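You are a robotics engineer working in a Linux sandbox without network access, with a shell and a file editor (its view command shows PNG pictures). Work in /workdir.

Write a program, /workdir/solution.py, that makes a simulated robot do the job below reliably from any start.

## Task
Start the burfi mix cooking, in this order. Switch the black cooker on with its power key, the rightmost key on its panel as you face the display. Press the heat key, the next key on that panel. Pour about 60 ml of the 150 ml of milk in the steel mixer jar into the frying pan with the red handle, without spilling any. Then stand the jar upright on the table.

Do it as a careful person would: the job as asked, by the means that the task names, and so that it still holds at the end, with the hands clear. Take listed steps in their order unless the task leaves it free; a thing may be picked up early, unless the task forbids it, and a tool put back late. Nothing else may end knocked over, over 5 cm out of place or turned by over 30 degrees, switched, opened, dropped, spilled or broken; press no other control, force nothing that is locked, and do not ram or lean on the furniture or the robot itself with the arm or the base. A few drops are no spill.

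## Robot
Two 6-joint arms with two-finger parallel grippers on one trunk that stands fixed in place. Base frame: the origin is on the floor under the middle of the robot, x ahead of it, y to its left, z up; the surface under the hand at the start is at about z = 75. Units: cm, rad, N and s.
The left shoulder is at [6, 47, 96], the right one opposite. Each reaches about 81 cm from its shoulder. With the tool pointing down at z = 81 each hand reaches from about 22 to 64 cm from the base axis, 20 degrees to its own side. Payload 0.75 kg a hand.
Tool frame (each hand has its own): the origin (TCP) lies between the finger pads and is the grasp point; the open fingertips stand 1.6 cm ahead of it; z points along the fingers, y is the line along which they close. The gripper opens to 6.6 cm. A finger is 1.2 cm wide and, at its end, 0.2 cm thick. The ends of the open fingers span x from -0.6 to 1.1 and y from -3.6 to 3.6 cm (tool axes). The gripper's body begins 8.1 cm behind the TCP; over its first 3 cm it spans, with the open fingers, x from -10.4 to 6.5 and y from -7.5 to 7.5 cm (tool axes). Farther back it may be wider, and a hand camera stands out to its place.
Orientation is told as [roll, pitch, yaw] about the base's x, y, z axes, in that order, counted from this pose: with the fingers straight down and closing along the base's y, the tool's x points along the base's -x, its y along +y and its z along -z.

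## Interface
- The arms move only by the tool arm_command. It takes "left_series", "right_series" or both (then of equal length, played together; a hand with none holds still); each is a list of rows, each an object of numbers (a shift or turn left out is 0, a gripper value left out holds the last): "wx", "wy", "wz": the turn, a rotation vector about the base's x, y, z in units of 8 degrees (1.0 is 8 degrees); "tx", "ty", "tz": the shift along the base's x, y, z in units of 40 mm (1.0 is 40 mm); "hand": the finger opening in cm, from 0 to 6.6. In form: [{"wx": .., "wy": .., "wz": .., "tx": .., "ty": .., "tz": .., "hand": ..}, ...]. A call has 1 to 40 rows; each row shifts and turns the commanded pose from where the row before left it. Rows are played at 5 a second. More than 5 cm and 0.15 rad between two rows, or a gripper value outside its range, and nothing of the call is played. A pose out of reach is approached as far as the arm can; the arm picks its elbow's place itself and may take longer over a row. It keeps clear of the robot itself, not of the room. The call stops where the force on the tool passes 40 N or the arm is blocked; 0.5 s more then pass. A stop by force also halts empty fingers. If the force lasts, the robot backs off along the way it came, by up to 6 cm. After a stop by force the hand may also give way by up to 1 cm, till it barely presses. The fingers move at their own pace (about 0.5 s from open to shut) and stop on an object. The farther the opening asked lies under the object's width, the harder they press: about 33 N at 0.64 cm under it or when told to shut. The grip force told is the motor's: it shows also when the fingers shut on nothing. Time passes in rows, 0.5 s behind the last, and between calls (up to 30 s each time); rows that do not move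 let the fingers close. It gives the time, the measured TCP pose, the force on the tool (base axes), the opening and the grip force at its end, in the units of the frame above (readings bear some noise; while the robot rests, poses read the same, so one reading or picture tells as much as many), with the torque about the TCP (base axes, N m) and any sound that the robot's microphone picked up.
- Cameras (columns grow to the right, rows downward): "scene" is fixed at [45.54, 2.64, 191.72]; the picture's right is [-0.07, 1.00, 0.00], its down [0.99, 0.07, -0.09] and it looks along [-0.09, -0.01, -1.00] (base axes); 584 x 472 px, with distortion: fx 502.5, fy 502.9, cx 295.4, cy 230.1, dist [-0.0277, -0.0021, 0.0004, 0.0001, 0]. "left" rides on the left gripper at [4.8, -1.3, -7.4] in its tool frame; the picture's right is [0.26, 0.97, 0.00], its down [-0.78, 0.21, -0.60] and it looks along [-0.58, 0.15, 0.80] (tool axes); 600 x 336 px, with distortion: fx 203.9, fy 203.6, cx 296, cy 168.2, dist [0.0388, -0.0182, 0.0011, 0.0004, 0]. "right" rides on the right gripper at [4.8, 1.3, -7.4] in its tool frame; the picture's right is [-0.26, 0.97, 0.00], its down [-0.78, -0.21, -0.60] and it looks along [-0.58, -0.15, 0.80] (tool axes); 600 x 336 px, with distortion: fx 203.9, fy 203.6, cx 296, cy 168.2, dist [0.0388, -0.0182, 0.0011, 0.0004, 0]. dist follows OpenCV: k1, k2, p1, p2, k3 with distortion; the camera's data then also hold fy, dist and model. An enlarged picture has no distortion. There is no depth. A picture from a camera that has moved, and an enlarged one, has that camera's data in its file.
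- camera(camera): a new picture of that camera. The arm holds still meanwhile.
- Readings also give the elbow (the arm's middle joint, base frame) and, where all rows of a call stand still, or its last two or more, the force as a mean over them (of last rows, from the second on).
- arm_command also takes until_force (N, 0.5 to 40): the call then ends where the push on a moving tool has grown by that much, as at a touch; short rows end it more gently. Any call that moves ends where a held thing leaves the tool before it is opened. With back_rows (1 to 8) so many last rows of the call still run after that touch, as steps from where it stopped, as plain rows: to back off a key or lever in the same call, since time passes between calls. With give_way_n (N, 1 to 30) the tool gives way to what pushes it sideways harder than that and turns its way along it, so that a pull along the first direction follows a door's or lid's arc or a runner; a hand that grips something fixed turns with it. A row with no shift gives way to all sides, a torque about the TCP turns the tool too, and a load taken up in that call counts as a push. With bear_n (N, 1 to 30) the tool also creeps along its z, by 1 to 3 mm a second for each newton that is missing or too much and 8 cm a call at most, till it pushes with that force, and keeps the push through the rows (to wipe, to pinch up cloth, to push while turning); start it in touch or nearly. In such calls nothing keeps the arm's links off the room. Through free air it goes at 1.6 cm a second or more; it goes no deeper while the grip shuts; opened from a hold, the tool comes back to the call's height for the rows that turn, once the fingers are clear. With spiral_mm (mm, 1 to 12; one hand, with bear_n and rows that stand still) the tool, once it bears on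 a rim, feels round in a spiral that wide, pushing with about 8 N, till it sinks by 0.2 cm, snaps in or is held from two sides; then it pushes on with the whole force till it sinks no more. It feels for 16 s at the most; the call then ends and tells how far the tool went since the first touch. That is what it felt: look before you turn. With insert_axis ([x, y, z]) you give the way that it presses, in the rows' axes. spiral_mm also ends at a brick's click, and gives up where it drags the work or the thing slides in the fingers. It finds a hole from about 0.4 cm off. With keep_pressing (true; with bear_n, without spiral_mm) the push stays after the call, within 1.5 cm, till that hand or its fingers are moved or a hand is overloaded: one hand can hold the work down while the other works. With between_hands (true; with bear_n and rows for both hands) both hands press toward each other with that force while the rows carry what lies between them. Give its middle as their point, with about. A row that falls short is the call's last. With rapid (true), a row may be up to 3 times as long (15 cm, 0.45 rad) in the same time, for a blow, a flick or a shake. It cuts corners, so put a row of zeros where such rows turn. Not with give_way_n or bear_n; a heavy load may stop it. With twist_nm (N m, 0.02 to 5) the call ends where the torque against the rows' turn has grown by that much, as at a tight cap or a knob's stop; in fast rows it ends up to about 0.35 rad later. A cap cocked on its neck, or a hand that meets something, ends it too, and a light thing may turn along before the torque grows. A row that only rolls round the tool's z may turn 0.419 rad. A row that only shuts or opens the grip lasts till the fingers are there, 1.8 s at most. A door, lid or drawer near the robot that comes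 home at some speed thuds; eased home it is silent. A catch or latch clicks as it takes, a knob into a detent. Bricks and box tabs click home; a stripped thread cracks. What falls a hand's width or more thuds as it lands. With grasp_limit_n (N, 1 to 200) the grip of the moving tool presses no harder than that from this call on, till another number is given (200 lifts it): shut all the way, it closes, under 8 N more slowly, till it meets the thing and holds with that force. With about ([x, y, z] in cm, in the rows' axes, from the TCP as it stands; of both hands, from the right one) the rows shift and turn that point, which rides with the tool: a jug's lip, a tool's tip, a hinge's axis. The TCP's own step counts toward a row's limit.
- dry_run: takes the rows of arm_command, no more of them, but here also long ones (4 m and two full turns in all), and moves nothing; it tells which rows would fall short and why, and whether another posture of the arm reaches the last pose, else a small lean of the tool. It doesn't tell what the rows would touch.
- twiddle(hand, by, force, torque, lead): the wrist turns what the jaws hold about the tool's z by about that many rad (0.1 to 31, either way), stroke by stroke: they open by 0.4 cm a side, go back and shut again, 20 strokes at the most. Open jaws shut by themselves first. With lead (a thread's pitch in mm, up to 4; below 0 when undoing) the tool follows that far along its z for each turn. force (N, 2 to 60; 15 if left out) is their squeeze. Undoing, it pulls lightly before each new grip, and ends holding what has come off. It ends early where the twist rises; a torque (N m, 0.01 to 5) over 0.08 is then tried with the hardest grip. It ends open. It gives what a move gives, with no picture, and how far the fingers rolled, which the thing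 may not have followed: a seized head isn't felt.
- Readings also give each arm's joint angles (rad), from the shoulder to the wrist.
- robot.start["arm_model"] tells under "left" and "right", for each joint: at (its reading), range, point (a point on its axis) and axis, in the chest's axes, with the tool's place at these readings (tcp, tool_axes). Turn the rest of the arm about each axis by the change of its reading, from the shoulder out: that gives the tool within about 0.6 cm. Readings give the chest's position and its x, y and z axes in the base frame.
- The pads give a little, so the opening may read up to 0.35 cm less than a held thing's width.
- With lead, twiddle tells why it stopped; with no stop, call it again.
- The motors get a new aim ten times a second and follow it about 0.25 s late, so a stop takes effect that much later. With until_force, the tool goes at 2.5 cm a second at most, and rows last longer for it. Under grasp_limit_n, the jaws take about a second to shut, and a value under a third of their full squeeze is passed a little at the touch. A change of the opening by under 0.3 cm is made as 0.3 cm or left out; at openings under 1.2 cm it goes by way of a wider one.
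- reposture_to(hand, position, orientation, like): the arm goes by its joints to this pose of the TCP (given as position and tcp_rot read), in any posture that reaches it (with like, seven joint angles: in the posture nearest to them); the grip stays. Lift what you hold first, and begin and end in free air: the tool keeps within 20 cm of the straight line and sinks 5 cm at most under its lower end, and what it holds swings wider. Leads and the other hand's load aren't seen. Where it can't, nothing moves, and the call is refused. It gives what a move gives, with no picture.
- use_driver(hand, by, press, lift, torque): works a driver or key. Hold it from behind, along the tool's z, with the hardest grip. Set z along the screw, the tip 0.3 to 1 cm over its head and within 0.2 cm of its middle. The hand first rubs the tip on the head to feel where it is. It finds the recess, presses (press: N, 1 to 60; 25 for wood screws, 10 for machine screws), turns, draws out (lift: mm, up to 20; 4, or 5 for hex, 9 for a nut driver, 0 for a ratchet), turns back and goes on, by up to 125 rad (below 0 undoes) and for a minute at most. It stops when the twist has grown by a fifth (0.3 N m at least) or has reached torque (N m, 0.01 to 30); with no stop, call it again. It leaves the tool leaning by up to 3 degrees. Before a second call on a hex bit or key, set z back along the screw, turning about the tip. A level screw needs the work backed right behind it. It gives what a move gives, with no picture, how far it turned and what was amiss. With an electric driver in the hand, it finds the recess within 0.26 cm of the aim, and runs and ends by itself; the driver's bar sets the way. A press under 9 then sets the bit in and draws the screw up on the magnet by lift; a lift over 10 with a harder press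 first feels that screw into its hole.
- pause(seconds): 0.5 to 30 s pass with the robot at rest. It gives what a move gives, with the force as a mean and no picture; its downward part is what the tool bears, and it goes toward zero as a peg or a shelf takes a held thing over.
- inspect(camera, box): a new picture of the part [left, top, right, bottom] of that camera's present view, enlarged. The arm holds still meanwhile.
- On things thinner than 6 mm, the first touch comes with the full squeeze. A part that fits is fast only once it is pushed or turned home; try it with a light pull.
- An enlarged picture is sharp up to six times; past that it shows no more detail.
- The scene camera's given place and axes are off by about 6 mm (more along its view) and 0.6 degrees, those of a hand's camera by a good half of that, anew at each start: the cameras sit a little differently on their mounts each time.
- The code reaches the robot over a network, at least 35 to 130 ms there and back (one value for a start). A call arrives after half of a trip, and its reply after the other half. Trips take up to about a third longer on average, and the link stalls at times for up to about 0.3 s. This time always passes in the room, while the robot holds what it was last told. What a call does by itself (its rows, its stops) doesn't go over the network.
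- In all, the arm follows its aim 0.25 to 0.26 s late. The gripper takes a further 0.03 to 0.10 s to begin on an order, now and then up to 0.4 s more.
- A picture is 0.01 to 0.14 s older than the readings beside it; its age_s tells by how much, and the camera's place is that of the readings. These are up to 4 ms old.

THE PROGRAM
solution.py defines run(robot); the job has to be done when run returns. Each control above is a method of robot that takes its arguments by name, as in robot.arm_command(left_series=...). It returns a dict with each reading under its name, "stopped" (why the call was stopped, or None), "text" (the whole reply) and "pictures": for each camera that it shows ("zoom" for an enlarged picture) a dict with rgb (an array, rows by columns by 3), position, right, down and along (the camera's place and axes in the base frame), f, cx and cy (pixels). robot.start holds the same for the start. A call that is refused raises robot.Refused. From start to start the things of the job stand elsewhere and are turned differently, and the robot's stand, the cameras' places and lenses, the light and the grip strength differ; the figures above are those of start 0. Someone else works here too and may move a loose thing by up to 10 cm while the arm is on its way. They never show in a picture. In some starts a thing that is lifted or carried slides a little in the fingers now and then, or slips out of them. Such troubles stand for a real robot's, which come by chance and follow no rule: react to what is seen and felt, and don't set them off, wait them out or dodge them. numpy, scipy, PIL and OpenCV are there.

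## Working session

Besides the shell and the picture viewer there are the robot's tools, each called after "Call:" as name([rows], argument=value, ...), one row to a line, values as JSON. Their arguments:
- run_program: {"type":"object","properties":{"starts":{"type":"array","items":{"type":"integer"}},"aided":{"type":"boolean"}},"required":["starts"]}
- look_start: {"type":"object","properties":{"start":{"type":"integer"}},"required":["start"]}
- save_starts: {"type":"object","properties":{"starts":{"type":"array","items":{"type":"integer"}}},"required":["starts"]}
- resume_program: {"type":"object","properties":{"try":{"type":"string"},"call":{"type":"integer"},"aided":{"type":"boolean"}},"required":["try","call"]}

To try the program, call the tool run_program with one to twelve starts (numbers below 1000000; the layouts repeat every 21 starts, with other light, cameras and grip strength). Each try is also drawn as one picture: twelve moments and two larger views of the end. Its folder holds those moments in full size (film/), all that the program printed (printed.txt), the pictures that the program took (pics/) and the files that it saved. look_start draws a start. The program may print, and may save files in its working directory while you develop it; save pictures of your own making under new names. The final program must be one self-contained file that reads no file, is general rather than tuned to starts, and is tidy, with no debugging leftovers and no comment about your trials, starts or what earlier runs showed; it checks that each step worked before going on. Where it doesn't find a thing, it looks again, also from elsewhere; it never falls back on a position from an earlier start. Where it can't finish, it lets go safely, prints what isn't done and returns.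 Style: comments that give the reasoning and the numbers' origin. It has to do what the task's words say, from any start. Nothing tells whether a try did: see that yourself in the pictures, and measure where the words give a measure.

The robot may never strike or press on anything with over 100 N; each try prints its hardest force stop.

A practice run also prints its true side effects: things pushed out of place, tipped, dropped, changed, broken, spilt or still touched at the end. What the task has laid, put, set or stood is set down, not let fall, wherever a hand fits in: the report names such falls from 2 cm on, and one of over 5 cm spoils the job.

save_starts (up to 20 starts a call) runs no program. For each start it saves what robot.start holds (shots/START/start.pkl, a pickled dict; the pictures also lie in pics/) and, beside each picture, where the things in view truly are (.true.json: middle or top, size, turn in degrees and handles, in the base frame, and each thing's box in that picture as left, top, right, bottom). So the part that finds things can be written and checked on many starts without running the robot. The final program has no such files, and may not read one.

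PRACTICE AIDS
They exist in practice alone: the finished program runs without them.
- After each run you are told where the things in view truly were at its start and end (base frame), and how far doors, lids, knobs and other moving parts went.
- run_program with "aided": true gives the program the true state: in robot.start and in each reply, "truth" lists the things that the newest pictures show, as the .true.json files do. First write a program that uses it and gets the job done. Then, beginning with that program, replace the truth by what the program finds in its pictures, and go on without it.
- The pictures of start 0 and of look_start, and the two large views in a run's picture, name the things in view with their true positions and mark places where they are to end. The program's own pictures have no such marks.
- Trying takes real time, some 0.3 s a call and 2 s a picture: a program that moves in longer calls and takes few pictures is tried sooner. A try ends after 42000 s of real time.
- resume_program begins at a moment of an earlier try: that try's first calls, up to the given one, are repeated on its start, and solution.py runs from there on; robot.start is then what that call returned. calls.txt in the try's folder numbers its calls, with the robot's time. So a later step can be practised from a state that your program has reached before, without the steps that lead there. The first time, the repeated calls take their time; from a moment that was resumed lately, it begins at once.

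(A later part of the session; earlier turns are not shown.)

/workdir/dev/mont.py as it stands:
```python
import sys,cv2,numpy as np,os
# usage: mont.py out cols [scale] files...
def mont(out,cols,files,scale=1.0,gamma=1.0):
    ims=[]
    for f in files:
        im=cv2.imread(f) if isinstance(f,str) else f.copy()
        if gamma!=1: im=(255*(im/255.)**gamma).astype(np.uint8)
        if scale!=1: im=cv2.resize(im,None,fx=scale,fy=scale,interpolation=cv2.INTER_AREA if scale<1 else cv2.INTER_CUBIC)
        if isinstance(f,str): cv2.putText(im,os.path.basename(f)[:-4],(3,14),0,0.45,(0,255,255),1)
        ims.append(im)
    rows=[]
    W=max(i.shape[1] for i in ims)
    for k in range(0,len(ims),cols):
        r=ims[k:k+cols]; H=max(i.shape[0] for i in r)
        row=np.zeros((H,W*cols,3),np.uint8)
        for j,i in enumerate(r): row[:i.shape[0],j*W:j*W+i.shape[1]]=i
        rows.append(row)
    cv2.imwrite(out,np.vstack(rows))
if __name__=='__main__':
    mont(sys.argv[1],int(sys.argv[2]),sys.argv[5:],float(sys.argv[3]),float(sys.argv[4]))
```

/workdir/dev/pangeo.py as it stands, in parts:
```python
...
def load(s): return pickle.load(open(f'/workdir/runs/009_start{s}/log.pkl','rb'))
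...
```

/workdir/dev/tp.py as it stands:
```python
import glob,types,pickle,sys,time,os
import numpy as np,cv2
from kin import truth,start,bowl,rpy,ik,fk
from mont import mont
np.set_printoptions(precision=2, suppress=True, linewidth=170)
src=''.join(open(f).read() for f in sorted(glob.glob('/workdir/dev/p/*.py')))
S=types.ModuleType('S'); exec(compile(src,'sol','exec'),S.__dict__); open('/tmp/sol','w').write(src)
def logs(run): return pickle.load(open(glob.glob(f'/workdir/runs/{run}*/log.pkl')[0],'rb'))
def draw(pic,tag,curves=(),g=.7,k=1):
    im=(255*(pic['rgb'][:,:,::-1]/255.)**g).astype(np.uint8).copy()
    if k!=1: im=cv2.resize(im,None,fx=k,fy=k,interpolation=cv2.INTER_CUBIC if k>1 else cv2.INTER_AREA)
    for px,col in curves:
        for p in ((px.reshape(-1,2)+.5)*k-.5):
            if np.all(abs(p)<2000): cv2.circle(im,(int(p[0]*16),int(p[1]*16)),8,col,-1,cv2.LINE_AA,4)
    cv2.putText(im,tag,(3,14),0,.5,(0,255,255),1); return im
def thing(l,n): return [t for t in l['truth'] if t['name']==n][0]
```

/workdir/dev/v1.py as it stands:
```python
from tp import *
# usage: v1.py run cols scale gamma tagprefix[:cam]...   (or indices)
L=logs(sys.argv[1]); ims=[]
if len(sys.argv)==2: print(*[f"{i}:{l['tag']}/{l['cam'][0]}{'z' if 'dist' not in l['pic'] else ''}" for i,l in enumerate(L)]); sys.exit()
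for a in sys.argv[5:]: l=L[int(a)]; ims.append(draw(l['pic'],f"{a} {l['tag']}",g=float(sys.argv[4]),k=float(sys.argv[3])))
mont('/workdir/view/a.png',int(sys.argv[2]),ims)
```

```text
truly, at the end (base frame, cm): power key middle [31.5, -7.5, 81.1], slid to -0.0 (shut 0.0, open 0.0); heat key middle [31.5, -5.2, 81.1], slid to -0.0 (shut 0.0, open 0.0); mixer jar middle [29.3, 28.2, 80.1], turned -10.0 degrees; frying pan middle [54.1, 0.9, 85.4], turned -12.0 degrees; minus key middle [31.4, 17.5, 81.1], slid to -0.0 (shut 0.0, open 0.0); plus key middle [31.4, 15.2, 81.1], slid to -0.0 (shut 0.0, open 0.0); ghee jar lid middle [29.5, -56.5, 84.4], turned -110.0 degrees; steel tumbler middle [30.5, -46.0, 80.0], turned 90.0 degrees; ghee jar middle [29.5, -56.5, 79.9], turned -110.0 degrees; cardamom jar lid middle [31.0, -66.5, 83.2], turned -120.0 degrees; mixer jar lid middle [27.8, 52.5, 76.9], turned 90.0 degrees; wooden paddle middle [38.2, 51.3, 75.5], turned 90.0 degrees; checked towel middle [30.5, -24.2, 75.4], its own corners [[36.2, -34.8, 75.1], [35.9, -12.4, 75.1], [24.1, -14.0, 76.3], [24.4, -35.9, 75.7]], 34% lying open; cardamom jar middle [31.0, -66.5, 79.3], turned -120.0 degrees; peanut bowl middle [49.0, -40.5, 77.1], turned 90.0 degrees; jaggery bowl middle [48.0, -53.5, 76.9], turned 90.0 degrees
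truly, parts that move: power key slides from 0 (shut) to 0 (open) mm: -0 at the start, -0 to -0 on the way, -0 at the end; heat key slides from 0 (shut) to 0 (open) mm: -0 at the start, -0 to -0 on the way, -0 at the end; plus key slides from 0 (shut) to 0 (open) mm: -0 at the start, -0 to -0 on the way, -0 at the end; minus key slides from 0 (shut) to 0 (open) mm: -0 at the start, -0 to -0 on the way, -0 at the end; speed knob turns from 0 (shut) to 120 (open) degrees: 0 at the start, 0 to 0 on the way, 0 at the end; grinding rotor turns from 0 (shut) to 360 (open) degrees: -0 at the start, -0 to -0 on the way, -0 at the end
(2 12 0) ml0 147.68
8 151.81 7.33 1.74 T 10
26 148.14 26.09 1.75 T 27
26b 147.5 24.04 1.7 T 24
aim 56.96 (57.48 [0.1 -0.2 0.4]) T 57 lag ([-0.1 0.2 -3.5] -3.67)
((97.38 1.44) (98.51 1.53) (100.16 1.52) (100.53 1.52))
up 102.2 6.65 1.56 T 5
ml 100.04 1.75

start 7: the program ran to its end; ended at 82 s after 55 calls; force stops 0; side effects: none; picture: runs/014_start7/film.png
truly, at the start (base frame, cm): power key middle [36.4, -12.5, 81.1], slid to -0.0 (shut 0.0, open 0.0); heat key middle [36.4, -10.2, 81.1], slid to -0.0 (shut 0.0, open 0.0); mixer jar middle [33.8, 27.4, 80.1], turned 13.0 degrees; frying pan middle [47.7, -2.1, 85.4], turned -97.0 degrees; plus key middle [36.4, 10.2, 81.1], slid to -0.0 (shut 0.0, open 0.0); minus key middle [36.4, 12.5, 81.1], slid to -0.0 (shut 0.0, open 0.0); checked towel middle [35.5, -29.2, 75.4], its own corners [[41.2, -39.8, 75.1], [40.9, -17.4, 75.1], [29.0, -19.0, 76.3], [29.4, -40.9, 75.7]], 34% lying open; induction cooker middle [53.2, 0.0, 78.1], turned 90.0 degrees; ghee lump middle [51.2, -22.2, 76.3]; flowered plate middle [53.7, -24.1, 76.0], turned 90.0 degrees; polythene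 sheet middle [57.3, -21.7, 76.4], its own corners [[63.5, -25.9, 77.1], [56.3, -14.4, 77.6], [56.4, -15.7, 77.7], [61.8, -25.8, 79.7]], 44% lying open
truly, at the end (base frame, cm): power key middle [36.5, -12.5, 81.1], slid to -0.0 (shut 0.0, open 0.0); heat key middle [36.5, -10.2, 81.1], slid to -0.0 (shut 0.0, open 0.0); mixer jar middle [34.0, 27.3, 80.1], turned 17.0 degrees; frying pan middle [47.7, -2.1, 85.4], turned -97.0 degrees; minus key middle [36.5, 12.5, 81.1], slid to -0.0 (shut 0.0, open 0.0); plus key middle [36.5, 10.2, 81.1], slid to -0.0 (shut 0.0, open 0.0); steel tumbler middle [35.5, -51.0, 80.0], turned 90.0 degrees; ghee jar lid middle [34.5, -61.5, 84.4], turned -110.0 degrees; mixer jar lid middle [32.8, 47.5, 76.9], turned 90.0 degrees; wooden paddle middle [43.2, 46.2, 75.5], turned 90.0 degrees; ghee jar middle [34.5, -61.5, 79.9], turned -110.0 degrees; checked towel middle [35.5, -29.2, 75.3], its own corners [[41.2, -39.8, 75.1], [40.9, -17.4, 75.1], [29.0, -19.0, 76.3], [29.4, -40.9, 75.6]], 34% lying open; speed knob middle [33.4, 57.7, 80.0], turned to 0.0 degrees (shut 0.0, open 120.0); cardamom jar lid middle [36.0, -71.5, 83.2], turned -120.0 degrees; burfi portion middle [51.8, 49.9, 77.1]; white plate middle [59.9, 30.5, 76.0], turned 90.0 degrees
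truly, parts that move: power key slides from 0 (shut) to 0 (open) mm: -0 at the start, -0 to -0 on the way, -0 at the end; heat key slides from 0 (shut) to 0 (open) mm: -0 at the start, -0 to -0 on the way, -0 at the end; plus key slides from 0 (shut) to 0 (open) mm: -0 at the start, -0 to -0 on the way, -0 at the end; minus key slides from 0 (shut) to 0 (open) mm: -0 at the start, -0 to -0 on the way, -0 at the end; speed knob turns from 0 (shut) to 120 (open) degrees: 0 at the start, 0 to 0 on the way, 0 at the end; grinding rotor turns from 0 (shut) to 360 (open) degrees: 0.1 at the start, 0 to 0.1 on the way, 0 at the end
(-2 6 2) ml0 147.55
8 146.1 11.55 1.73 T 10
26 146.22 22.73 1.69 T 23
26b 147.29 23.6 1.53 T 24
aim 52.99 (53.29 [0.0 -0.2 0.3]) T 47 lag ([-0.2 0.2 -3.2] -3.35)
((132.18 1.12) (126.9 0.99) (127.81 1.04) (126.11 1.05))
up 121.05 6.33 1.17 T 4
ml 135.45 1.89

start 8: the program ran to its end; ended at 81 s after 55 calls; force stops 0; side effects: none; picture: runs/014_start8/film.png
truly, at the start (base frame, cm): power key middle [36.5, -12.5, 81.1], slid to -0.0 (shut 0.0, open 0.0); heat key middle [36.5, -10.2, 81.1], slid to -0.0 (shut 0.0, open 0.0); mixer jar middle [41.1, 26.2, 80.1], turned 35.0 degrees; frying pan middle [54.6, -1.9, 85.4], turned -111.0 degrees; minus key middle [36.4, 12.5, 81.1], slid to -0.0 (shut 0.0, open 0.0); plus key middle [36.4, 10.2, 81.1], slid to -0.0 (shut 0.0, open 0.0); checked towel middle [35.5, -29.2, 75.4], its own corners [[41.2, -39.8, 75.1], [41.0, -17.4, 75.1], [29.1, -19.0, 76.3], [29.4, -40.9, 75.7]], 34% lying open; induction cooker middle [53.2, 0.0, 78.1], turned 90.0 degrees; ghee lump middle [51.2, -22.2, 76.3]; flowered plate middle [53.7, -24.1, 76.0], turned 90.0 degrees;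 polythene sheet middle [57.3, -21.7, 76.4], its own corners [[63.5, -25.9, 77.1], [56.3, -14.4, 77.6], [56.4, -15.7, 77.7], [61.8, -25.8, 79.7]], 44% lying open
truly, at the end (base frame, cm): power key middle [36.5, -12.5, 81.1], slid to -0.0 (shut 0.0, open 0.0); heat key middle [36.5, -10.2, 81.1], slid to -0.0 (shut 0.0, open 0.0); mixer jar middle [41.2, 26.0, 80.1], turned 31.0 degrees; frying pan middle [54.6, -1.9, 85.4], turned -111.0 degrees; grinding rotor middle [41.2, 26.0, 79.0], turned to -0.0 degrees (shut 0.0, open 360.0); minus key middle [36.4, 12.5, 81.1], slid to -0.0 (shut 0.0, open 0.0); plus key middle [36.4, 10.2, 81.1], slid to -0.0 (shut 0.0, open 0.0); steel tumbler middle [35.5, -51.0, 80.0], turned 90.0 degrees; ghee jar lid middle [34.5, -61.5, 84.4], turned -110.0 degrees; wooden paddle middle [43.2, 46.3, 75.5], turned 90.0 degrees; mixer jar lid middle [32.8, 47.5, 76.9], turned 90.0 degrees; white plate middle [59.9, 30.5, 76.0], turned 90.0 degrees; ghee jar middle [34.5, -61.5, 79.9], turned -110.0 degrees; checked towel middle [35.5, -29.2, 75.4], its own corners [[41.2, -39.8, 75.1], [41.0, -17.4, 75.1], [29.1, -19.0, 76.3], [29.4, -40.9, 75.7]], 34% lying open; speed knob middle [33.4, 57.7, 80.0], turned to 0.0 degrees (shut 0.0, open 120.0); induction cooker middle [53.2, 0.0, 78.1], turned 90.0 degrees
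truly, parts that move: power key slides from 0 (shut) to 0 (open) mm: -0 at the start, -0 to -0 on the way, -0 at the end; heat key slides from 0 (shut) to 0 (open) mm: -0 at the start, -0 to -0 on the way, -0 at the end; minus key slides from 0 (shut) to 0 (open) mm: -0 at the start, -0 to -0 on the way, -0 at the end; plus key slides from 0 (shut) to 0 (open) mm: -0 at the start, -0 to -0 on the way, -0 at the end; speed knob turns from 0 (shut) to 120 (open) degrees: 0 at the start, 0 to 0 on the way, 0 at the end; grinding rotor turns from 0 (shut) to 360 (open) degrees: -0 at the start, -0 to -0 on the way, -0 at the end
(0 12 1) ml0 150.81
8 148.61 5.56 1.59 T 5
26 139.48 24.16 1.49 T 23
26b 149.47 23.12 1.36 T 23
aim 54.37 (53.21 [0.1 -0.0 -2.6]) T 54 lag ([-0.3 0.2 -0.8] -2.08)
((106.23 1.33) (105.33 1.37) (107.17 1.4) (106.19 1.38))
up 102.77 9.75 1.44 T 6
ml 107.94 1.82

start 9: the program ran to its end; ended at 80 s after 56 calls; force stops 0; side effects: none; picture: runs/014_start9/film.png
truly, at the start (base frame, cm): power key middle [31.4, -7.5, 81.1], slid to -0.0 (shut 0.0, open 0.0); heat key middle [31.4, -5.2, 81.1], slid to -0.0 (shut 0.0, open 0.0); mixer jar middle [26.5, 38.1, 80.1], turned -37.0 degrees; frying pan middle [41.1, 7.3, 85.4], turned -105.0 degrees; minus key middle [31.4, 17.5, 81.1], slid to -0.0 (shut 0.0, open 0.0); induction cooker middle [48.2, 5.0, 78.1], turned 90.0 degrees; ghee lump middle [46.2, -17.2, 76.3]; checked towel middle [30.5, -24.2, 75.4], its own corners [[36.2, -34.8, 75.1], [35.9, -12.4, 75.1], [24.0, -14.0, 76.3], [24.4, -35.9, 75.7]], 34% lying open; flowered plate middle [48.7, -19.1, 76.0], turned 90.0 degrees; polythene sheet middle [52.3, -16.7, 76.4], its own corners [[58.5, -20.9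, 77.1], [51.3, -9.4, 77.6], [51.4, -10.7, 77.7], [56.8, -20.8, 79.7]], 44% lying open; wooden paddle middle [38.2, 51.2, 75.5], turned 90.0 degrees; mixer jar lid middle [27.8, 52.5, 76.9], turned 90.0 degrees; white plate middle [54.9, 35.5, 76.0], turned 90.0 degrees
truly, at the end (base frame, cm): power key middle [31.5, -7.5, 81.1], slid to -0.0 (shut 0.0, open 0.0); heat key middle [31.5, -5.2, 81.1], slid to -0.0 (shut 0.0, open 0.0); mixer jar middle [26.6, 38.0, 80.1], turned -45.0 degrees; frying pan middle [41.1, 7.3, 85.4], turned -105.0 degrees; ghee jar lid middle [29.5, -56.5, 84.4], turned -110.0 degrees; steel tumbler middle [30.5, -46.0, 80.0], turned 90.0 degrees; mixer jar lid middle [27.8, 52.5, 76.9], turned 90.0 degrees; minus key middle [31.5, 17.5, 81.1], slid to -0.0 (shut 0.0, open 0.0); ghee jar middle [29.5, -56.5, 79.9], turned -110.0 degrees; plus key middle [31.5, 15.2, 81.1], slid to -0.0 (shut 0.0, open 0.0); wooden paddle middle [38.2, 51.2, 75.5], turned 90.0 degrees; speed knob middle [28.4, 62.7, 80.0], turned to 0.0 degrees (shut 0.0, open 120.0); cardamom jar lid middle [31.0, -66.5, 83.2], turned -120.0 degrees; checked towel middle [30.5, -24.2, 75.4], its own corners [[36.2, -34.8, 75.1], [35.9, -12.4, 75.1], [24.0, -14.0, 76.3], [24.4, -35.9, 75.7]], 34% lying open; cardamom jar middle [31.0, -66.5, 79.3], turned -120.0 degrees; peanut bowl middle [49.0, -40.5, 77.1], turned 90.0 degrees
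truly, parts that move: power key slides from 0 (shut) to 0 (open) mm: -0 at the start, -0 to -0 on the way, -0 at the end; heat key slides from 0 (shut) to 0 (open) mm: -0 at the start, -0 to -0 on the way, -0 at the end; minus key slides from 0 (shut) to 0 (open) mm: -0 at the start, -0 to -0 on the way, -0 at the end; speed knob turns from 0 (shut) to 120 (open) degrees: 0 at the start, 0 to 0 on the way, 0 at the end; plus key slides from 0 (shut) to 0 (open) mm: -0 at the start, -0 to -0 on the way, -0 at the end; grinding rotor turns from 0 (shut) to 360 (open) degrees: -0.2 at the start, -0.2 to -0.2 on the way, -0.2 at the end
(0 4 1) ml0 149.66
8 151.59 8.09 1.55 T 8
26 148.52 22.43 1.69 T 23
26b 149.97 22.67 1.66 T 23
aim 54.59 (55.2 [0.1 -0.0 0.7]) T 55 lag ([-0.3 0.2 -2.1] -2.84)
((95.36 1.09) (104.45 1.14) (103.42 1.47) (105.76 1.05))
up 95.27 13.67 1.29 T 10
ml 105.12 1.8

start 10: the program ran to its end; ended at 78 s after 55 calls; force stops 0; side effects: spilled 7 ml or g; spilled 7 ml, and the words allow no drop; something was spilt; picture: runs/014_start10/film.png
truly, at the start (base frame, cm): power key middle [31.5, -7.5, 81.1], slid to -0.0 (shut 0.0, open 0.0); heat key middle [31.5, -5.2, 81.1], slid to -0.0 (shut 0.0, open 0.0); mixer jar middle [28.6, 38.3, 80.1], turned 92.0 degrees; frying pan middle [47.6, 10.6, 85.4], turned 174.0 degrees; plus key middle [31.5, 15.2, 81.1], slid to -0.0 (shut 0.0, open 0.0); minus key middle [31.5, 17.5, 81.1], slid to -0.0 (shut 0.0, open 0.0); induction cooker middle [48.2, 5.0, 78.1], turned 90.0 degrees; checked towel middle [30.5, -24.2, 75.4], its own corners [[36.2, -34.8, 75.1], [35.9, -12.4, 75.1], [24.0, -14.0, 76.3], [24.4, -35.9, 75.7]], 34% lying open; ghee lump middle [46.2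, -17.2, 76.3]; flowered plate middle [48.7, -19.1, 76.0], turned 90.0 degrees; polythene sheet middle [52.3, -16.7, 76.4], its own corners [[58.5, -20.9, 77.1], [51.3, -9.4, 77.6], [51.4, -10.7, 77.7], [56.8, -20.8, 79.7]], 44% lying open; wooden paddle middle [38.2, 51.2, 75.5], turned 90.0 degrees; white plate middle [54.9, 35.5, 76.0], turned 90.0 degrees; mixer jar lid middle [27.8, 52.5, 76.9], turned 90.0 degrees
truly, at the end (base frame, cm): power key middle [31.5, -7.5, 81.1], slid to -0.0 (shut 0.0, open 0.0); heat key middle [31.5, -5.2, 81.1], slid to -0.0 (shut 0.0, open 0.0); mixer jar middle [28.9, 38.2, 80.1], turned 84.0 degrees; frying pan middle [47.6, 10.6, 85.4], turned 174.0 degrees; ghee jar lid middle [29.5, -56.5, 84.4], turned -110.0 degrees; steel tumbler middle [30.5, -46.0, 80.0], turned 90.0 degrees; mixer jar lid middle [27.8, 52.5, 76.9], turned 90.0 degrees; minus key middle [31.5, 17.5, 81.1], slid to -0.0 (shut 0.0, open 0.0); wooden paddle middle [38.2, 51.2, 75.5], turned 90.0 degrees; ghee jar middle [29.5, -56.5, 79.9], turned -110.0 degrees; speed knob middle [28.4, 62.7, 80.0], turned to 0.0 degrees (shut 0.0, open 120.0); plus key middle [31.5, 15.2, 81.1], slid to -0.0 (shut 0.0, open 0.0); cardamom jar lid middle [31.0, -66.5, 83.2], turned -120.0 degrees; checked towel middle [30.5, -24.2, 75.4], its own corners [[36.2, -34.8, 75.1], [35.9, -12.4, 75.1], [24.0, -14.0, 76.3], [24.4, -35.9, 75.7]], 34% lying open; burfi portion middle [46.8, 54.9, 77.1]; cardamom jar middle [31.0, -66.5, 79.3], turned -120.0 degrees
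truly, parts that move: power key slides from 0 (shut) to 0 (open) mm: -0 at the start, -0 to -0 on the way, -0 at the end; heat key slides from 0 (shut) to 0 (open) mm: -0 at the start, -0 to -0 on the way, -0 at the end; plus key slides from 0 (shut) to 0 (open) mm: -0 at the start, -0 to -0 on the way, -0 at the end; minus key slides from 0 (shut) to 0 (open) mm: -0 at the start, -0 to -0 on the way, -0 at the end; speed knob turns from 0 (shut) to 120 (open) degrees: 0 at the start, 0 to 0 on the way, 0 at the end; grinding rotor turns from 0 (shut) to 360 (open) degrees: -0.1 at the start, -0.1 to -0.1 on the way, -0.1 at the end
(2 6 0) ml0 150.75
8 151.64 2.45 1.43 T 3
26 149.55 23.83 1.44 T 24
26b 149.66 24.46 1.35 T 24
aim 56.38 (56.96 [0.1 -0.1 0.4]) T 58 lag ([-0.3 0.1 -3.5] -3.28)
((95.36 1.22) (96.59 1.26) (85.88 1) (81.16 1.04))
up 90.69 8.59 1.08 T 7
ml 95.95 1.56

start 11: the program ran to its end; ended at 84 s after 55 calls; force stops 0; side effects: none; picture: runs/014_start11/film.png
truly, at the start (base frame, cm): power key middle [31.5, -17.5, 81.1], slid to -0.0 (shut 0.0, open 0.0); heat key middle [31.5, -15.2, 81.1], slid to -0.0 (shut 0.0, open 0.0); mixer jar middle [27.9, 18.5, 80.1], turned 127.0 degrees; frying pan middle [53.1, -1.5, 85.4], turned -87.0 degrees; minus key middle [31.5, 7.5, 81.1], slid to -0.0 (shut 0.0, open 0.0); plus key middle [31.5, 5.2, 81.1], slid to -0.0 (shut 0.0, open 0.0); induction cooker middle [48.2, -5.0, 78.1], turned 90.0 degrees; checked towel middle [30.5, -34.2, 75.4], its own corners [[36.2, -44.8, 75.1], [35.9, -22.4, 75.1], [24.0, -24.0, 76.3], [24.4, -45.9, 75.7]], 34% lying open; ghee lump middle [46.2, -27.2, 76.3]; flowered plate middle [48.7, -29.1, 76.0], turned 90.0 degrees;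 polythene sheet middle [52.3, -26.7, 76.4], its own corners [[58.5, -30.9, 77.1], [51.3, -19.4, 77.6], [51.4, -20.7, 77.7], [56.8, -30.8, 79.7]], 44% lying open; wooden paddle middle [38.2, 41.2, 75.5], turned 90.0 degrees; white plate middle [54.9, 25.5, 76.0], turned 90.0 degrees; mixer jar lid middle [27.8, 42.5, 76.9], turned 90.0 degrees
truly, at the end (base frame, cm): power key middle [31.5, -17.5, 81.1], slid to -0.0 (shut 0.0, open 0.0); heat key middle [31.5, -15.2, 81.1], slid to -0.0 (shut 0.0, open 0.0); mixer jar middle [27.8, 18.6, 80.1], turned 123.0 degrees; frying pan middle [53.1, -1.5, 85.4], turned -87.0 degrees; minus key middle [31.5, 7.5, 81.1], slid to -0.0 (shut 0.0, open 0.0); plus key middle [31.5, 5.2, 81.1], slid to -0.0 (shut 0.0, open 0.0); steel tumbler middle [30.5, -56.0, 80.0], turned 90.0 degrees; checked towel middle [30.5, -34.2, 75.4], its own corners [[36.2, -44.8, 75.1], [35.9, -22.4, 75.1], [24.0, -24.0, 76.3], [24.4, -45.9, 75.7]], 34% lying open; ghee jar lid middle [29.5, -66.5, 84.4], turned -110.0 degrees; mixer jar lid middle [27.8, 42.5, 76.9], turned 90.0 degrees; wooden paddle middle [38.2, 41.2, 75.5], turned 90.0 degrees; ghee jar middle [29.5, -66.5, 79.9], turned -110.0 degrees; peanut bowl middle [49.0, -50.5, 77.1], turned 90.0 degrees; ghee lump middle [46.2, -27.2, 76.3]; speed knob middle [28.4, 52.7, 80.0], turned to 0.0 degrees (shut 0.0, open 120.0); flowered plate middle [48.7, -29.1, 76.0], turned 90.0 degrees
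truly, parts that move: power key slides from 0 (shut) to 0 (open) mm: -0 at the start, -0 to -0 on the way, -0 at the end; heat key slides from 0 (shut) to 0 (open) mm: -0 at the start, -0 to -0 on the way, -0 at the end; minus key slides from 0 (shut) to 0 (open) mm: -0 at the start, -0 to -0 on the way, -0 at the end; plus key slides from 0 (shut) to 0 (open) mm: -0 at the start, -0 to -0 on the way, -0 at the end; speed knob turns from 0 (shut) to 120 (open) degrees: 0 at the start, 0 to 0 on the way, 0 at the end; grinding rotor turns from 0 (shut) to 360 (open) degrees: -0 at the start, -0 to -0 on the way, 0 at the end
(-2 12 3) ml0 150.22
8 149.37 7.33 1.54 T 7
26 144.55 23.21 1.53 T 23
26b 149.14 22.97 1.47 T 23
aim 52.48 (52.08 [0.1 -0.0 -1.8]) T 51 lag ([-0.3 0.1 -1.6] -2.77)
((118.58 1.47) (118.46 1.45) (116.48 1.46) (116.88 1.47))
up 121.9 6.87 1.52 T 6
ml 122.09 1.68

start 13: the program ran to its end; ended at 80 s after 56 calls; force stops 0; side effects: spilled 8 ml or g; spilled 8 ml, and the words allow no drop; something was spilt; picture: runs/014_start13/film.png
truly, at the start (base frame, cm): power key middle [31.5, -12.5, 81.1], slid to -0.0 (shut 0.0, open 0.0); heat key middle [31.5, -10.2, 81.1], slid to -0.0 (shut 0.0, open 0.0); mixer jar middle [26.9, 25.6, 80.1], turned 86.0 degrees; frying pan middle [54.2, 1.5, 85.4], turned -116.0 degrees; minus key middle [31.5, 12.5, 81.1], slid to -0.0 (shut 0.0, open 0.0); plus key middle [31.5, 10.2, 81.1], slid to -0.0 (shut 0.0, open 0.0); induction cooker middle [48.2, 0.0, 78.1], turned 90.0 degrees; checked towel middle [30.5, -29.2, 75.4], its own corners [[36.2, -39.8, 75.1], [35.9, -17.4, 75.1], [24.0, -19.0, 76.3], [24.4, -40.9, 75.7]], 34% lying open; ghee lump middle [46.2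, -22.2, 76.3]; flowered plate middle [48.7, -24.1, 76.0], turned 90.0 degrees; polythene sheet middle [52.3, -21.7, 76.4], its own corners [[58.5, -25.9, 77.1], [51.3, -14.4, 77.6], [51.4, -15.7, 77.7], [56.8, -25.8, 79.7]], 44% lying open; white plate middle [54.9, 30.5, 76.0], turned 90.0 degrees; wooden paddle middle [38.2, 46.2, 75.5], turned 90.0 degrees; mixer jar lid middle [27.8, 47.5, 76.9], turned 90.0 degrees
truly, at the end (base frame, cm): power key middle [31.5, -12.5, 81.1], slid to -0.0 (shut 0.0, open 0.0); heat key middle [31.5, -10.2, 81.1], slid to -0.0 (shut 0.0, open 0.0); mixer jar middle [27.2, 25.5, 80.1], turned 82.0 degrees; frying pan middle [54.2, 1.5, 85.4], turned -116.0 degrees; grinding rotor middle [27.2, 25.5, 79.0], turned to 0.1 degrees (shut 0.0, open 360.0); minus key middle [31.5, 12.5, 81.1], slid to -0.0 (shut 0.0, open 0.0); plus key middle [31.5, 10.2, 81.1], slid to -0.0 (shut 0.0, open 0.0); steel tumbler middle [30.5, -51.0, 80.0], turned 90.0 degrees; ghee jar lid middle [29.5, -61.5, 84.4], turned -110.0 degrees; mixer jar lid middle [27.8, 47.5, 76.9], turned 90.0 degrees; ghee jar middle [29.5, -61.5, 79.9], turned -110.0 degrees; checked towel middle [30.5, -29.2, 75.4], its own corners [[36.2, -39.8, 75.1], [35.9, -17.4, 75.1], [24.0, -19.0, 76.3], [24.4, -40.9, 75.7]], 34% lying open; wooden paddle middle [38.2, 46.2, 75.5], turned 90.0 degrees; cardamom jar lid middle [31.0, -71.5, 83.2], turned -120.0 degrees; peanut bowl middle [49.0, -45.5, 77.1], turned 90.0 degrees; speed knob middle [28.4, 57.7, 80.0], turned to 0.0 degrees (shut 0.0, open 120.0)
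truly, parts that move: power key slides from 0 (shut) to 0 (open) mm: -0 at the start, -0 to -0 on the way, -0 at the end; heat key slides from 0 (shut) to 0 (open) mm: -0 at the start, -0 to -0 on the way, -0 at the end; minus key slides from 0 (shut) to 0 (open) mm: -0 at the start, -0 to -0 on the way, -0 at the end; plus key slides from 0 (shut) to 0 (open) mm: -0 at the start, -0 to -0 on the way, -0 at the end; speed knob turns from 0 (shut) to 120 (open) degrees: 0 at the start, 0 to 0 on the way, 0 at the end; grinding rotor turns from 0 (shut) to 360 (open) degrees: 0 at the start, 0 to 0.1 on the way, 0.1 at the end
(0 20 2) ml0 148.78
8 148.02 6.86 1.65 T 6
26 143.04 23.15 1.52 T 23
26b 148.47 22.15 1.82 T 23
aim 54.75 (54.04 [0.1 0.1 -2.4]) T 56 lag ([-0.2 0.1 -1.1] -2.45)
((97.26 1.53) (86.88 1.36) (87.35 1.37) (91.59 1.21))
up 90.18 7.42 1.33 T 6
ml 95.99 1.9

start 2: the program ran to its end; ended at 85 s after 55 calls; force stops 0; side effects: spilled 2 ml, and the words allow no drop; picture: runs/014_start2/film.png
truly, at the start (base frame, cm): power key middle [36.5, -7.5, 81.1], slid to -0.0 (shut 0.0, open 0.0); heat key middle [36.5, -5.2, 81.1], slid to -0.0 (shut 0.0, open 0.0); mixer jar middle [30.9, 37.8, 80.1], turned 114.0 degrees; frying pan middle [52.0, 5.1, 85.4], turned -63.0 degrees; plus key middle [36.4, 15.2, 81.1], slid to -0.0 (shut 0.0, open 0.0); minus key middle [36.4, 17.5, 81.1], slid to -0.0 (shut 0.0, open 0.0); checked towel middle [35.5, -24.2, 75.4], its own corners [[41.2, -34.8, 75.1], [40.9, -12.4, 75.1], [29.1, -14.0, 76.3], [29.4, -35.9, 75.7]], 34% lying open; induction cooker middle [53.2, 5.0, 78.1], turned 90.0 degrees; ghee lump middle [51.2, -17.2, 76.3]; flowered plate middle [53.7, -19.1,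 76.0], turned 90.0 degrees; polythene sheet middle [57.3, -16.7, 76.4], its own corners [[63.5, -20.9, 77.1], [56.3, -9.4, 77.6], [56.4, -10.7, 77.7], [61.8, -20.8, 79.7]], 44% lying open
truly, at the end (base frame, cm): power key middle [36.5, -7.5, 81.1], slid to -0.0 (shut 0.0, open 0.0); heat key middle [36.5, -5.2, 81.1], slid to -0.0 (shut 0.0, open 0.0); mixer jar middle [31.0, 37.7, 80.1], turned 105.0 degrees; frying pan middle [52.0, 5.1, 85.4], turned -63.0 degrees; grinding rotor middle [31.0, 37.7, 79.0], turned to -0.0 degrees (shut 0.0, open 360.0); ghee jar lid middle [34.5, -56.5, 84.4], turned -110.0 degrees; steel tumbler middle [35.5, -46.0, 80.0], turned 90.0 degrees; mixer jar lid middle [32.8, 52.5, 76.9], turned 90.0 degrees; minus key middle [36.4, 17.5, 81.1], slid to -0.0 (shut 0.0, open 0.0); plus key middle [36.4, 15.2, 81.1], slid to -0.0 (shut 0.0, open 0.0); ghee jar middle [34.5, -56.5, 79.9], turned -110.0 degrees; wooden paddle middle [43.2, 51.3, 75.5], turned 90.0 degrees; speed knob middle [33.4, 62.7, 80.0], turned to 0.0 degrees (shut 0.0, open 120.0); cardamom jar lid middle [36.0, -66.5, 83.2], turned -120.0 degrees; checked towel middle [35.5, -24.2, 75.4], its own corners [[41.2, -34.8, 75.1], [40.9, -12.4, 75.1], [29.1, -14.0, 76.3], [29.4, -35.9, 75.7]], 34% lying open; cardamom jar middle [36.0, -66.5, 79.3], turned -120.0 degrees
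truly, parts that move: power key slides from 0 (shut) to 0 (open) mm: -0 at the start, -0 to -0 on the way, -0 at the end; heat key slides from 0 (shut) to 0 (open) mm: -0 at the start, -0 to -0 on the way, -0 at the end; plus key slides from 0 (shut) to 0 (open) mm: -0 at the start, -0 to -0 on the way, -0 at the end; minus key slides from 0 (shut) to 0 (open) mm: -0 at the start, -0 to -0 on the way, -0 at the end; speed knob turns from 0 (shut) to 120 (open) degrees: 0 at the start, 0 to 0 on the way, 0 at the end; grinding rotor turns from 0 (shut) to 360 (open) degrees: -0 at the start, -0 to -0 on the way, -0 at the end
(0 6 2) ml0 149.92
8 141.04 8.42 1.39 T 6
26 144.62 21.52 1.39 T 21
26b 148.74 22.61 1.4 T 22
aim 54.54 (55.03 [0.2 -0.1 0.6]) T 55 lag ([-0.3 0.3 -2.3] -2.71)
((88.34 1.14) (100.55 1.29) (100.4 1.26) (100.33 1.26))
up 85.01 11.04 1.29 T 7
ml 99.31 1.74

start 4: the program ran to its end; ended at 79 s after 55 calls; force stops 0; side effects: none; picture: runs/014_start4/film.png
truly, at the start (base frame, cm): power key middle [31.5, -12.5, 81.1], slid to -0.0 (shut 0.0, open 0.0); heat key middle [31.5, -10.2, 81.1], slid to -0.0 (shut 0.0, open 0.0); mixer jar middle [29.4, 26.2, 80.1], turned -26.0 degrees; frying pan middle [46.5, -0.7, 85.4], turned -64.0 degrees; minus key middle [31.4, 12.5, 81.1], slid to -0.0 (shut 0.0, open 0.0); plus key middle [31.4, 10.2, 81.1], slid to -0.0 (shut 0.0, open 0.0); checked towel middle [30.5, -29.2, 75.4], its own corners [[36.2, -39.8, 75.1], [36.0, -17.4, 75.1], [24.1, -19.0, 76.3], [24.4, -40.9, 75.7]], 34% lying open; induction cooker middle [48.2, 0.0, 78.1], turned 90.0 degrees; ghee lump middle [46.2, -22.2, 76.3]; flowered plate middle [48.7, -24.1, 76.0], turned 90.0 degrees; polythene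 sheet middle [52.3, -21.7, 76.4], its own corners [[58.5, -25.9, 77.1], [51.3, -14.4, 77.6], [51.4, -15.7, 77.7], [56.8, -25.8, 79.7]], 44% lying open
truly, at the end (base frame, cm): power key middle [31.5, -12.5, 81.1], slid to -0.0 (shut 0.0, open 0.0); heat key middle [31.5, -10.2, 81.1], slid to -0.0 (shut 0.0, open 0.0); mixer jar middle [29.5, 26.2, 80.1], turned -32.0 degrees; frying pan middle [46.5, -0.7, 85.4], turned -64.0 degrees; minus key middle [31.4, 12.5, 81.1], slid to -0.0 (shut 0.0, open 0.0); plus key middle [31.4, 10.2, 81.1], slid to -0.0 (shut 0.0, open 0.0); steel tumbler middle [30.5, -51.0, 80.0], turned 90.0 degrees; ghee jar lid middle [29.5, -61.5, 84.4], turned -110.0 degrees; mixer jar lid middle [27.8, 47.5, 76.9], turned 90.0 degrees; checked towel middle [30.5, -29.2, 75.4], its own corners [[36.2, -39.8, 75.1], [36.0, -17.4, 75.1], [24.1, -19.0, 76.3], [24.4, -40.9, 75.7]], 34% lying open; ghee jar middle [29.5, -61.5, 79.9], turned -110.0 degrees; wooden paddle middle [38.2, 46.3, 75.5], turned 90.0 degrees; speed knob middle [28.4, 57.7, 80.0], turned to 0.0 degrees (shut 0.0, open 120.0); cardamom jar lid middle [31.0, -71.5, 83.2], turned -120.0 degrees; peanut bowl middle [49.0, -45.5, 77.1], turned 90.0 degrees; white plate middle [54.9, 30.5, 76.0], turned 90.0 degrees
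truly, parts that move: power key slides from 0 (shut) to 0 (open) mm: -0 at the start, -0 to -0 on the way, -0 at the end; heat key slides from 0 (shut) to 0 (open) mm: -0 at the start, -0 to -0 on the way, -0 at the end; minus key slides from 0 (shut) to 0 (open) mm: -0 at the start, -0 to -0 on the way, -0 at the end; plus key slides from 0 (shut) to 0 (open) mm: -0 at the start, -0 to -0 on the way, -0 at the end; speed knob turns from 0 (shut) to 120 (open) degrees: 0 at the start, 0 to 0 on the way, 0 at the end; grinding rotor turns from 0 (shut) to 360 (open) degrees: -1.1 at the start, -1.1 to -1.1 on the way, -1.1 at the end
(0 12 1) ml0 148.87
8 144.63 8.8 1.36 T 6
26 145.21 21.32 1.6 T 21
26b 148.84 22.46 1.59 T 23
aim 54.74 (55.19 [0.1 0.1 0.9]) T 57 lag ([-0.1 0.0 -2.0] -3.01)
((100.34 1.25) (100.17 1.3) (100.19 1.26) (99.86 1.23))
up 83.96 10.92 1.44 T 7
ml 97.42 1.89
```

```bash
cd /workdir/dev
python v1.py 014_start13; ls ../runs/014_start13/film; stat -c '%y %n' ../runs/014_start*/printed.txt | cut -c12-19,36-; cat > a_.py <<'E'
from tp import *
ims=[]
for k in (0,5,10,13,1,6):
    L=logs(f'014_start{k}/'[:-1]+'/') if 0 else pickle.load(open(f'/workdir/runs/014_start{k}/log.pkl','rb'))
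    ims.append(draw(L[-1]['pic'],str(k),g=.8,k=.85))
mont('/workdir/view/a.png',3,ims)
E
python a_.py
```

```text
0:/l 1:/r 2:/l 3:/s 4:jar/s 5:jar/l 6:jar/lz 7:jar/lz 8:jar/lz 9:jar/lz 10:8/lz 11:26/lz 12:26b/lz 13:peak/lz 14:after0/lz 15:after1/lz 16:after2/lz 17:after3/lz 18:up/lz 19:end/l 20:end/lz 21:end/s 22:end/sz
00_0s.png
01_5s.png
02_10s.png
03_16s.png
04_24s.png
05_36s.png
06_49s.png
07_55s.png
08_64s.png
09_70s.png
10_80s.png
11_80s.png
23:10:48 ../runs/014_start0/printed.txt
22:52:41 ../runs/014_start1/printed.txt
23:05:04 ../runs/014_start10/printed.txt
22:56:52 ../runs/014_start11/printed.txt
23:04:40 ../runs/014_start13/printed.txt
22:42:30 ../runs/014_start2/printed.txt
22:37:14 ../runs/014_start4/printed.txt
23:01:14 ../runs/014_start5/printed.txt
22:45:45 ../runs/014_start6/printed.txt
23:17:08 ../runs/014_start7/printed.txt
23:17:09 ../runs/014_start8/printed.txt
22:56:28 ../runs/014_start9/printed.txt
```

View /workdir/view/a.png

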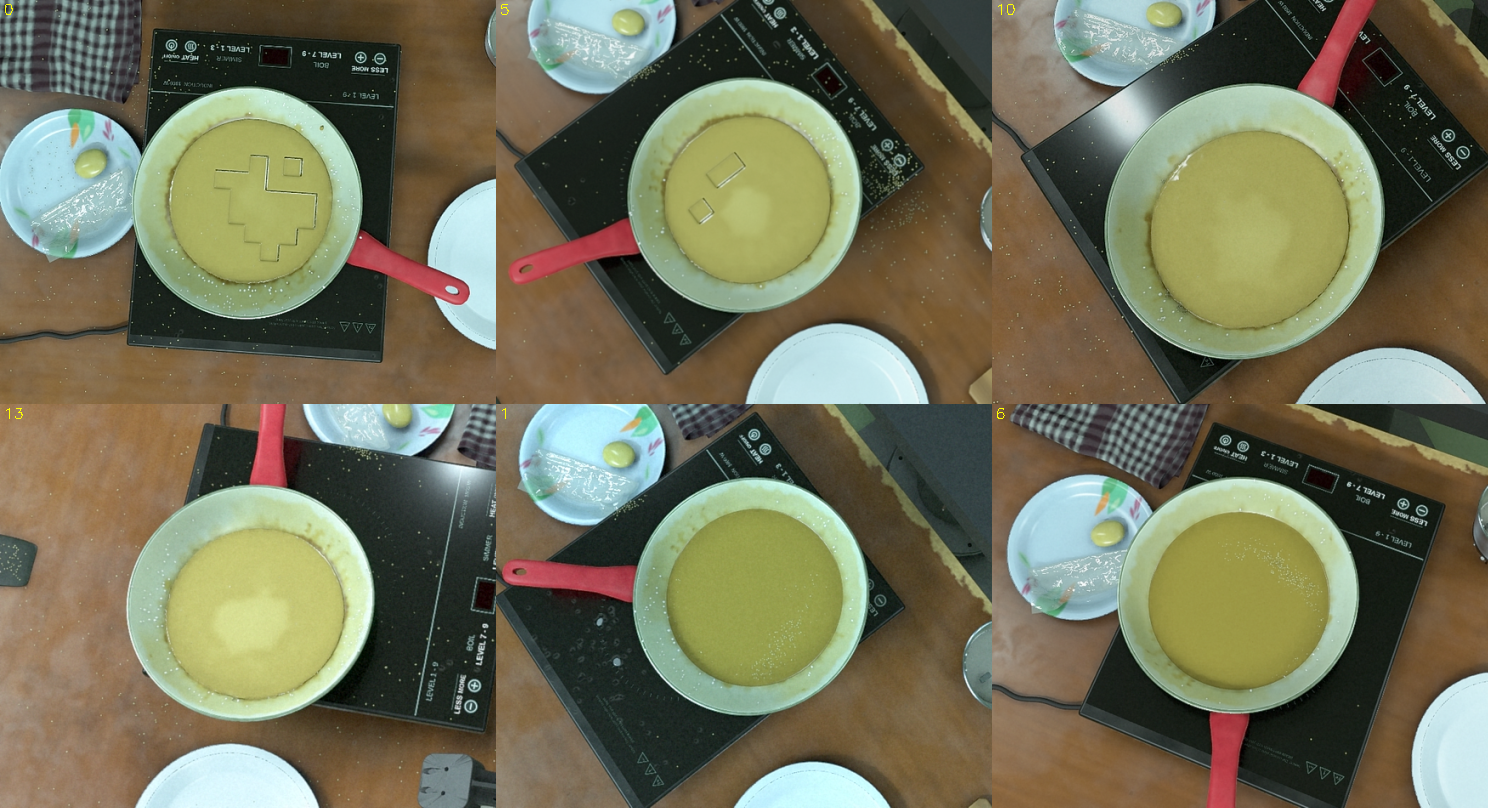

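```bash
cd /workdir/dev; cat > a_.py <<'E'
from tp import *
ims=[]
for k in (13,5,1):
    L=pickle.load(open(f'/workdir/runs/014_start{k}/log.pkl','rb'))
    for t in ('26b','peak','after0'):
        l=[l for l in L if l['tag']==t][0]; ims.append(draw(l['pic'],f'{k} {t}',g=.8,k=.85))
mont('/workdir/view/a.png',3,ims)
E
python a_.py; tail -26 ../runs/014_start13/calls.txt | tr '\n' ';'; for k in 0 5 10 13 1 6; do ls ../runs/014_start$k/film | tr '\n' ' '; grep -E "^(29|30|31|32|33|34) " ../runs/014_start$k/calls.txt | tr '\n' ';'; echo; done
```

```text
31 48.7 s inspect;32 50.9 s arm_command;33 51.0 s inspect;34 52.9 s arm_command;35 52.9 s inspect;36 54.8 s arm_command;37 54.9 s inspect;38 56.8 s arm_command;39 56.9 s inspect;40 58.8 s arm_command;41 58.9 s inspect;42 64.4 s arm_command;43 67.0 s arm_command;44 68.8 s arm_command;45 69.5 s arm_command;46 70.3 s arm_command;47 71.1 s arm_command;48 71.9 s arm_command;49 72.7 s arm_command;50 75.7 s arm_command;51 77.9 s arm_command;52 79.4 s arm_command;53 79.5 s camera;54 79.6 s inspect;55 79.8 s camera;56 79.9 s inspect;00_0s.png 01_6s.png 02_10s.png 03_16s.png 04_25s.png 05_41s.png 06_51s.png 07_63s.png 08_68s.png 09_73s.png 10_82s.png 11_82s.png 29 45.6 s arm_command;30 51.3 s arm_command;31 51.4 s inspect;32 53.2 s arm_command;33 53.3 s inspect;34 55.2 s arm_command;
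00_0s.png 01_5s.png 02_10s.png 03_15s.png 04_23s.png 05_34s.png 06_47s.png 07_53s.png 08_62s.png 09_68s.png 10_75s.png 11_76s.png 29 43.7 s arm_command;30 47.2 s arm_command;31 47.3 s inspect;32 49.5 s arm_command;33 49.5 s inspect;34 51.4 s arm_command;
00_0s.png 01_5s.png 02_9s.png 03_14s.png 04_23s.png 05_35s.png 06_48s.png 07_55s.png 08_64s.png 09_70s.png 10_78s.png 11_78s.png 29 44.6 s arm_command;30 48.4 s arm_command;31 48.4 s inspect;32 50.6 s arm_command;33 50.7 s inspect;34 52.8 s arm_command;
00_0s.png 01_5s.png 02_10s.png 03_16s.png 04_24s.png 05_36s.png 06_49s.png 07_55s.png 08_64s.png 09_70s.png 10_80s.png 11_80s.png 29 45.2 s arm_command;30 48.6 s arm_command;31 48.7 s inspect;32 50.9 s arm_command;33 51.0 s inspect;34 52.9 s arm_command;
00_0s.png 01_5s.png 02_10s.png 03_17s.png 04_27s.png 05_38s.png 06_52s.png 07_59s.png 08_68s.png 09_74s.png 10_83s.png 11_83s.png 29 48.2 s arm_command;30 52.3 s arm_command;31 52.5 s inspect;32 54.7 s arm_command;33 54.9 s inspect;34 56.9 s arm_command;
00_0s.png 01_5s.png 02_10s.png 03_16s.png 04_25s.png 05_36s.png 06_48s.png 07_54s.png 08_64s.png 09_69s.png 10_78s.png 11_78s.png 29 45.8 s arm_command;30 48.0 s arm_command;31 48.1 s inspect;32 50.4 s arm_command;33 50.5 s inspect;34 52.4 s arm_command;
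```

View /workdir/view/a.png

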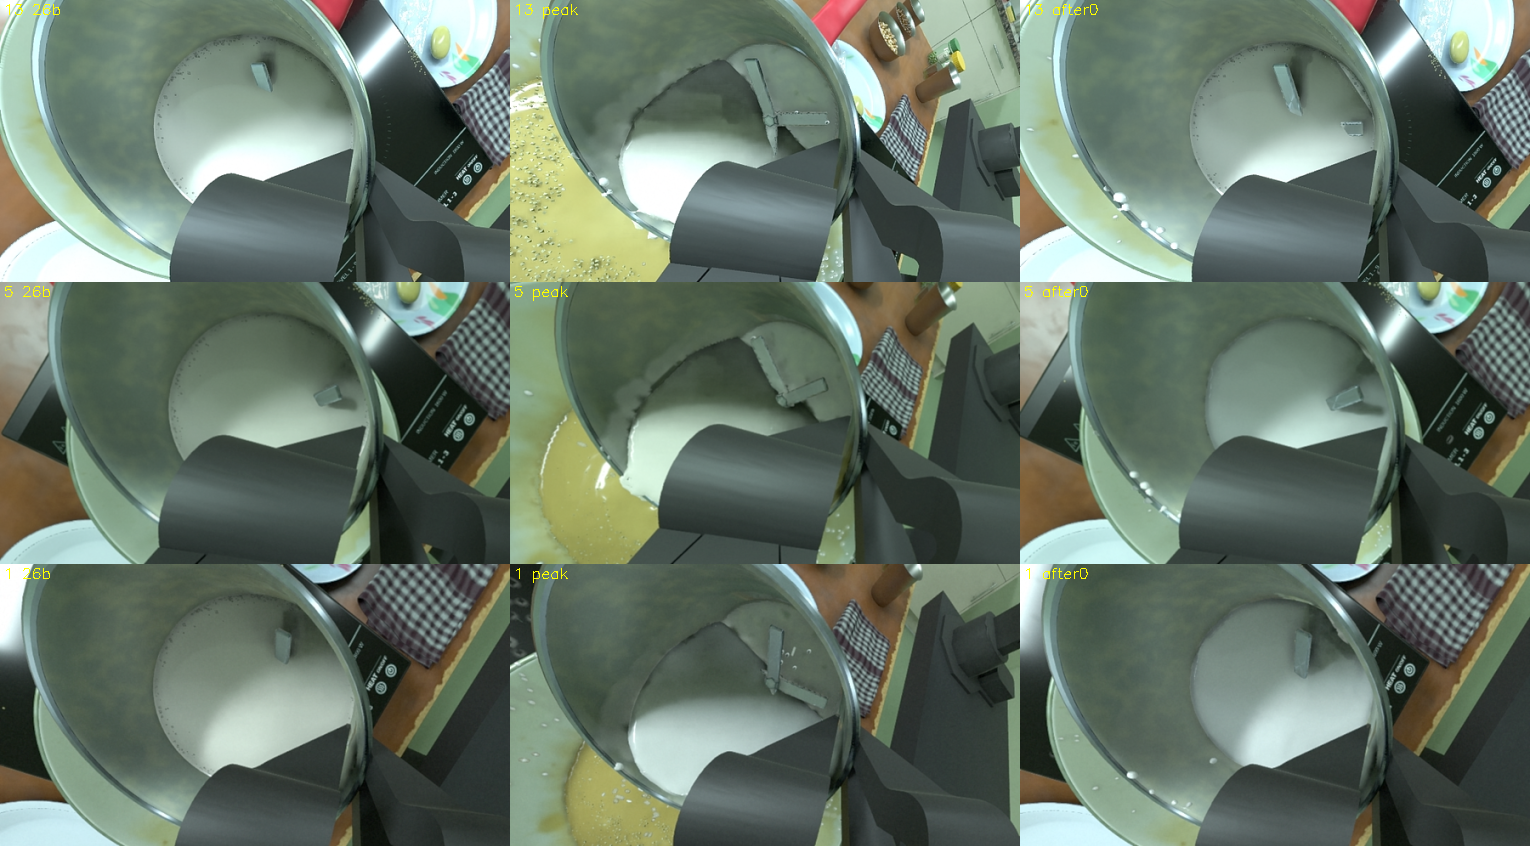

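```bash
cd /workdir/dev; cat > a_.py <<'E'
from tp import *
ims=[]
for k in (13,5,10,0):
    L=pickle.load(open(f'/workdir/runs/014_start{k}/log.pkl','rb'))
    for t in ('after3','up','end'):
        l=[l for l in L if l['tag']==t][0]; ims.append(draw(l['pic'],f'{k} {t}',g=.8,k=.8))
mont('/workdir/view/a.png',3,ims)
E
python a_.py
```

```text
(no output)
```

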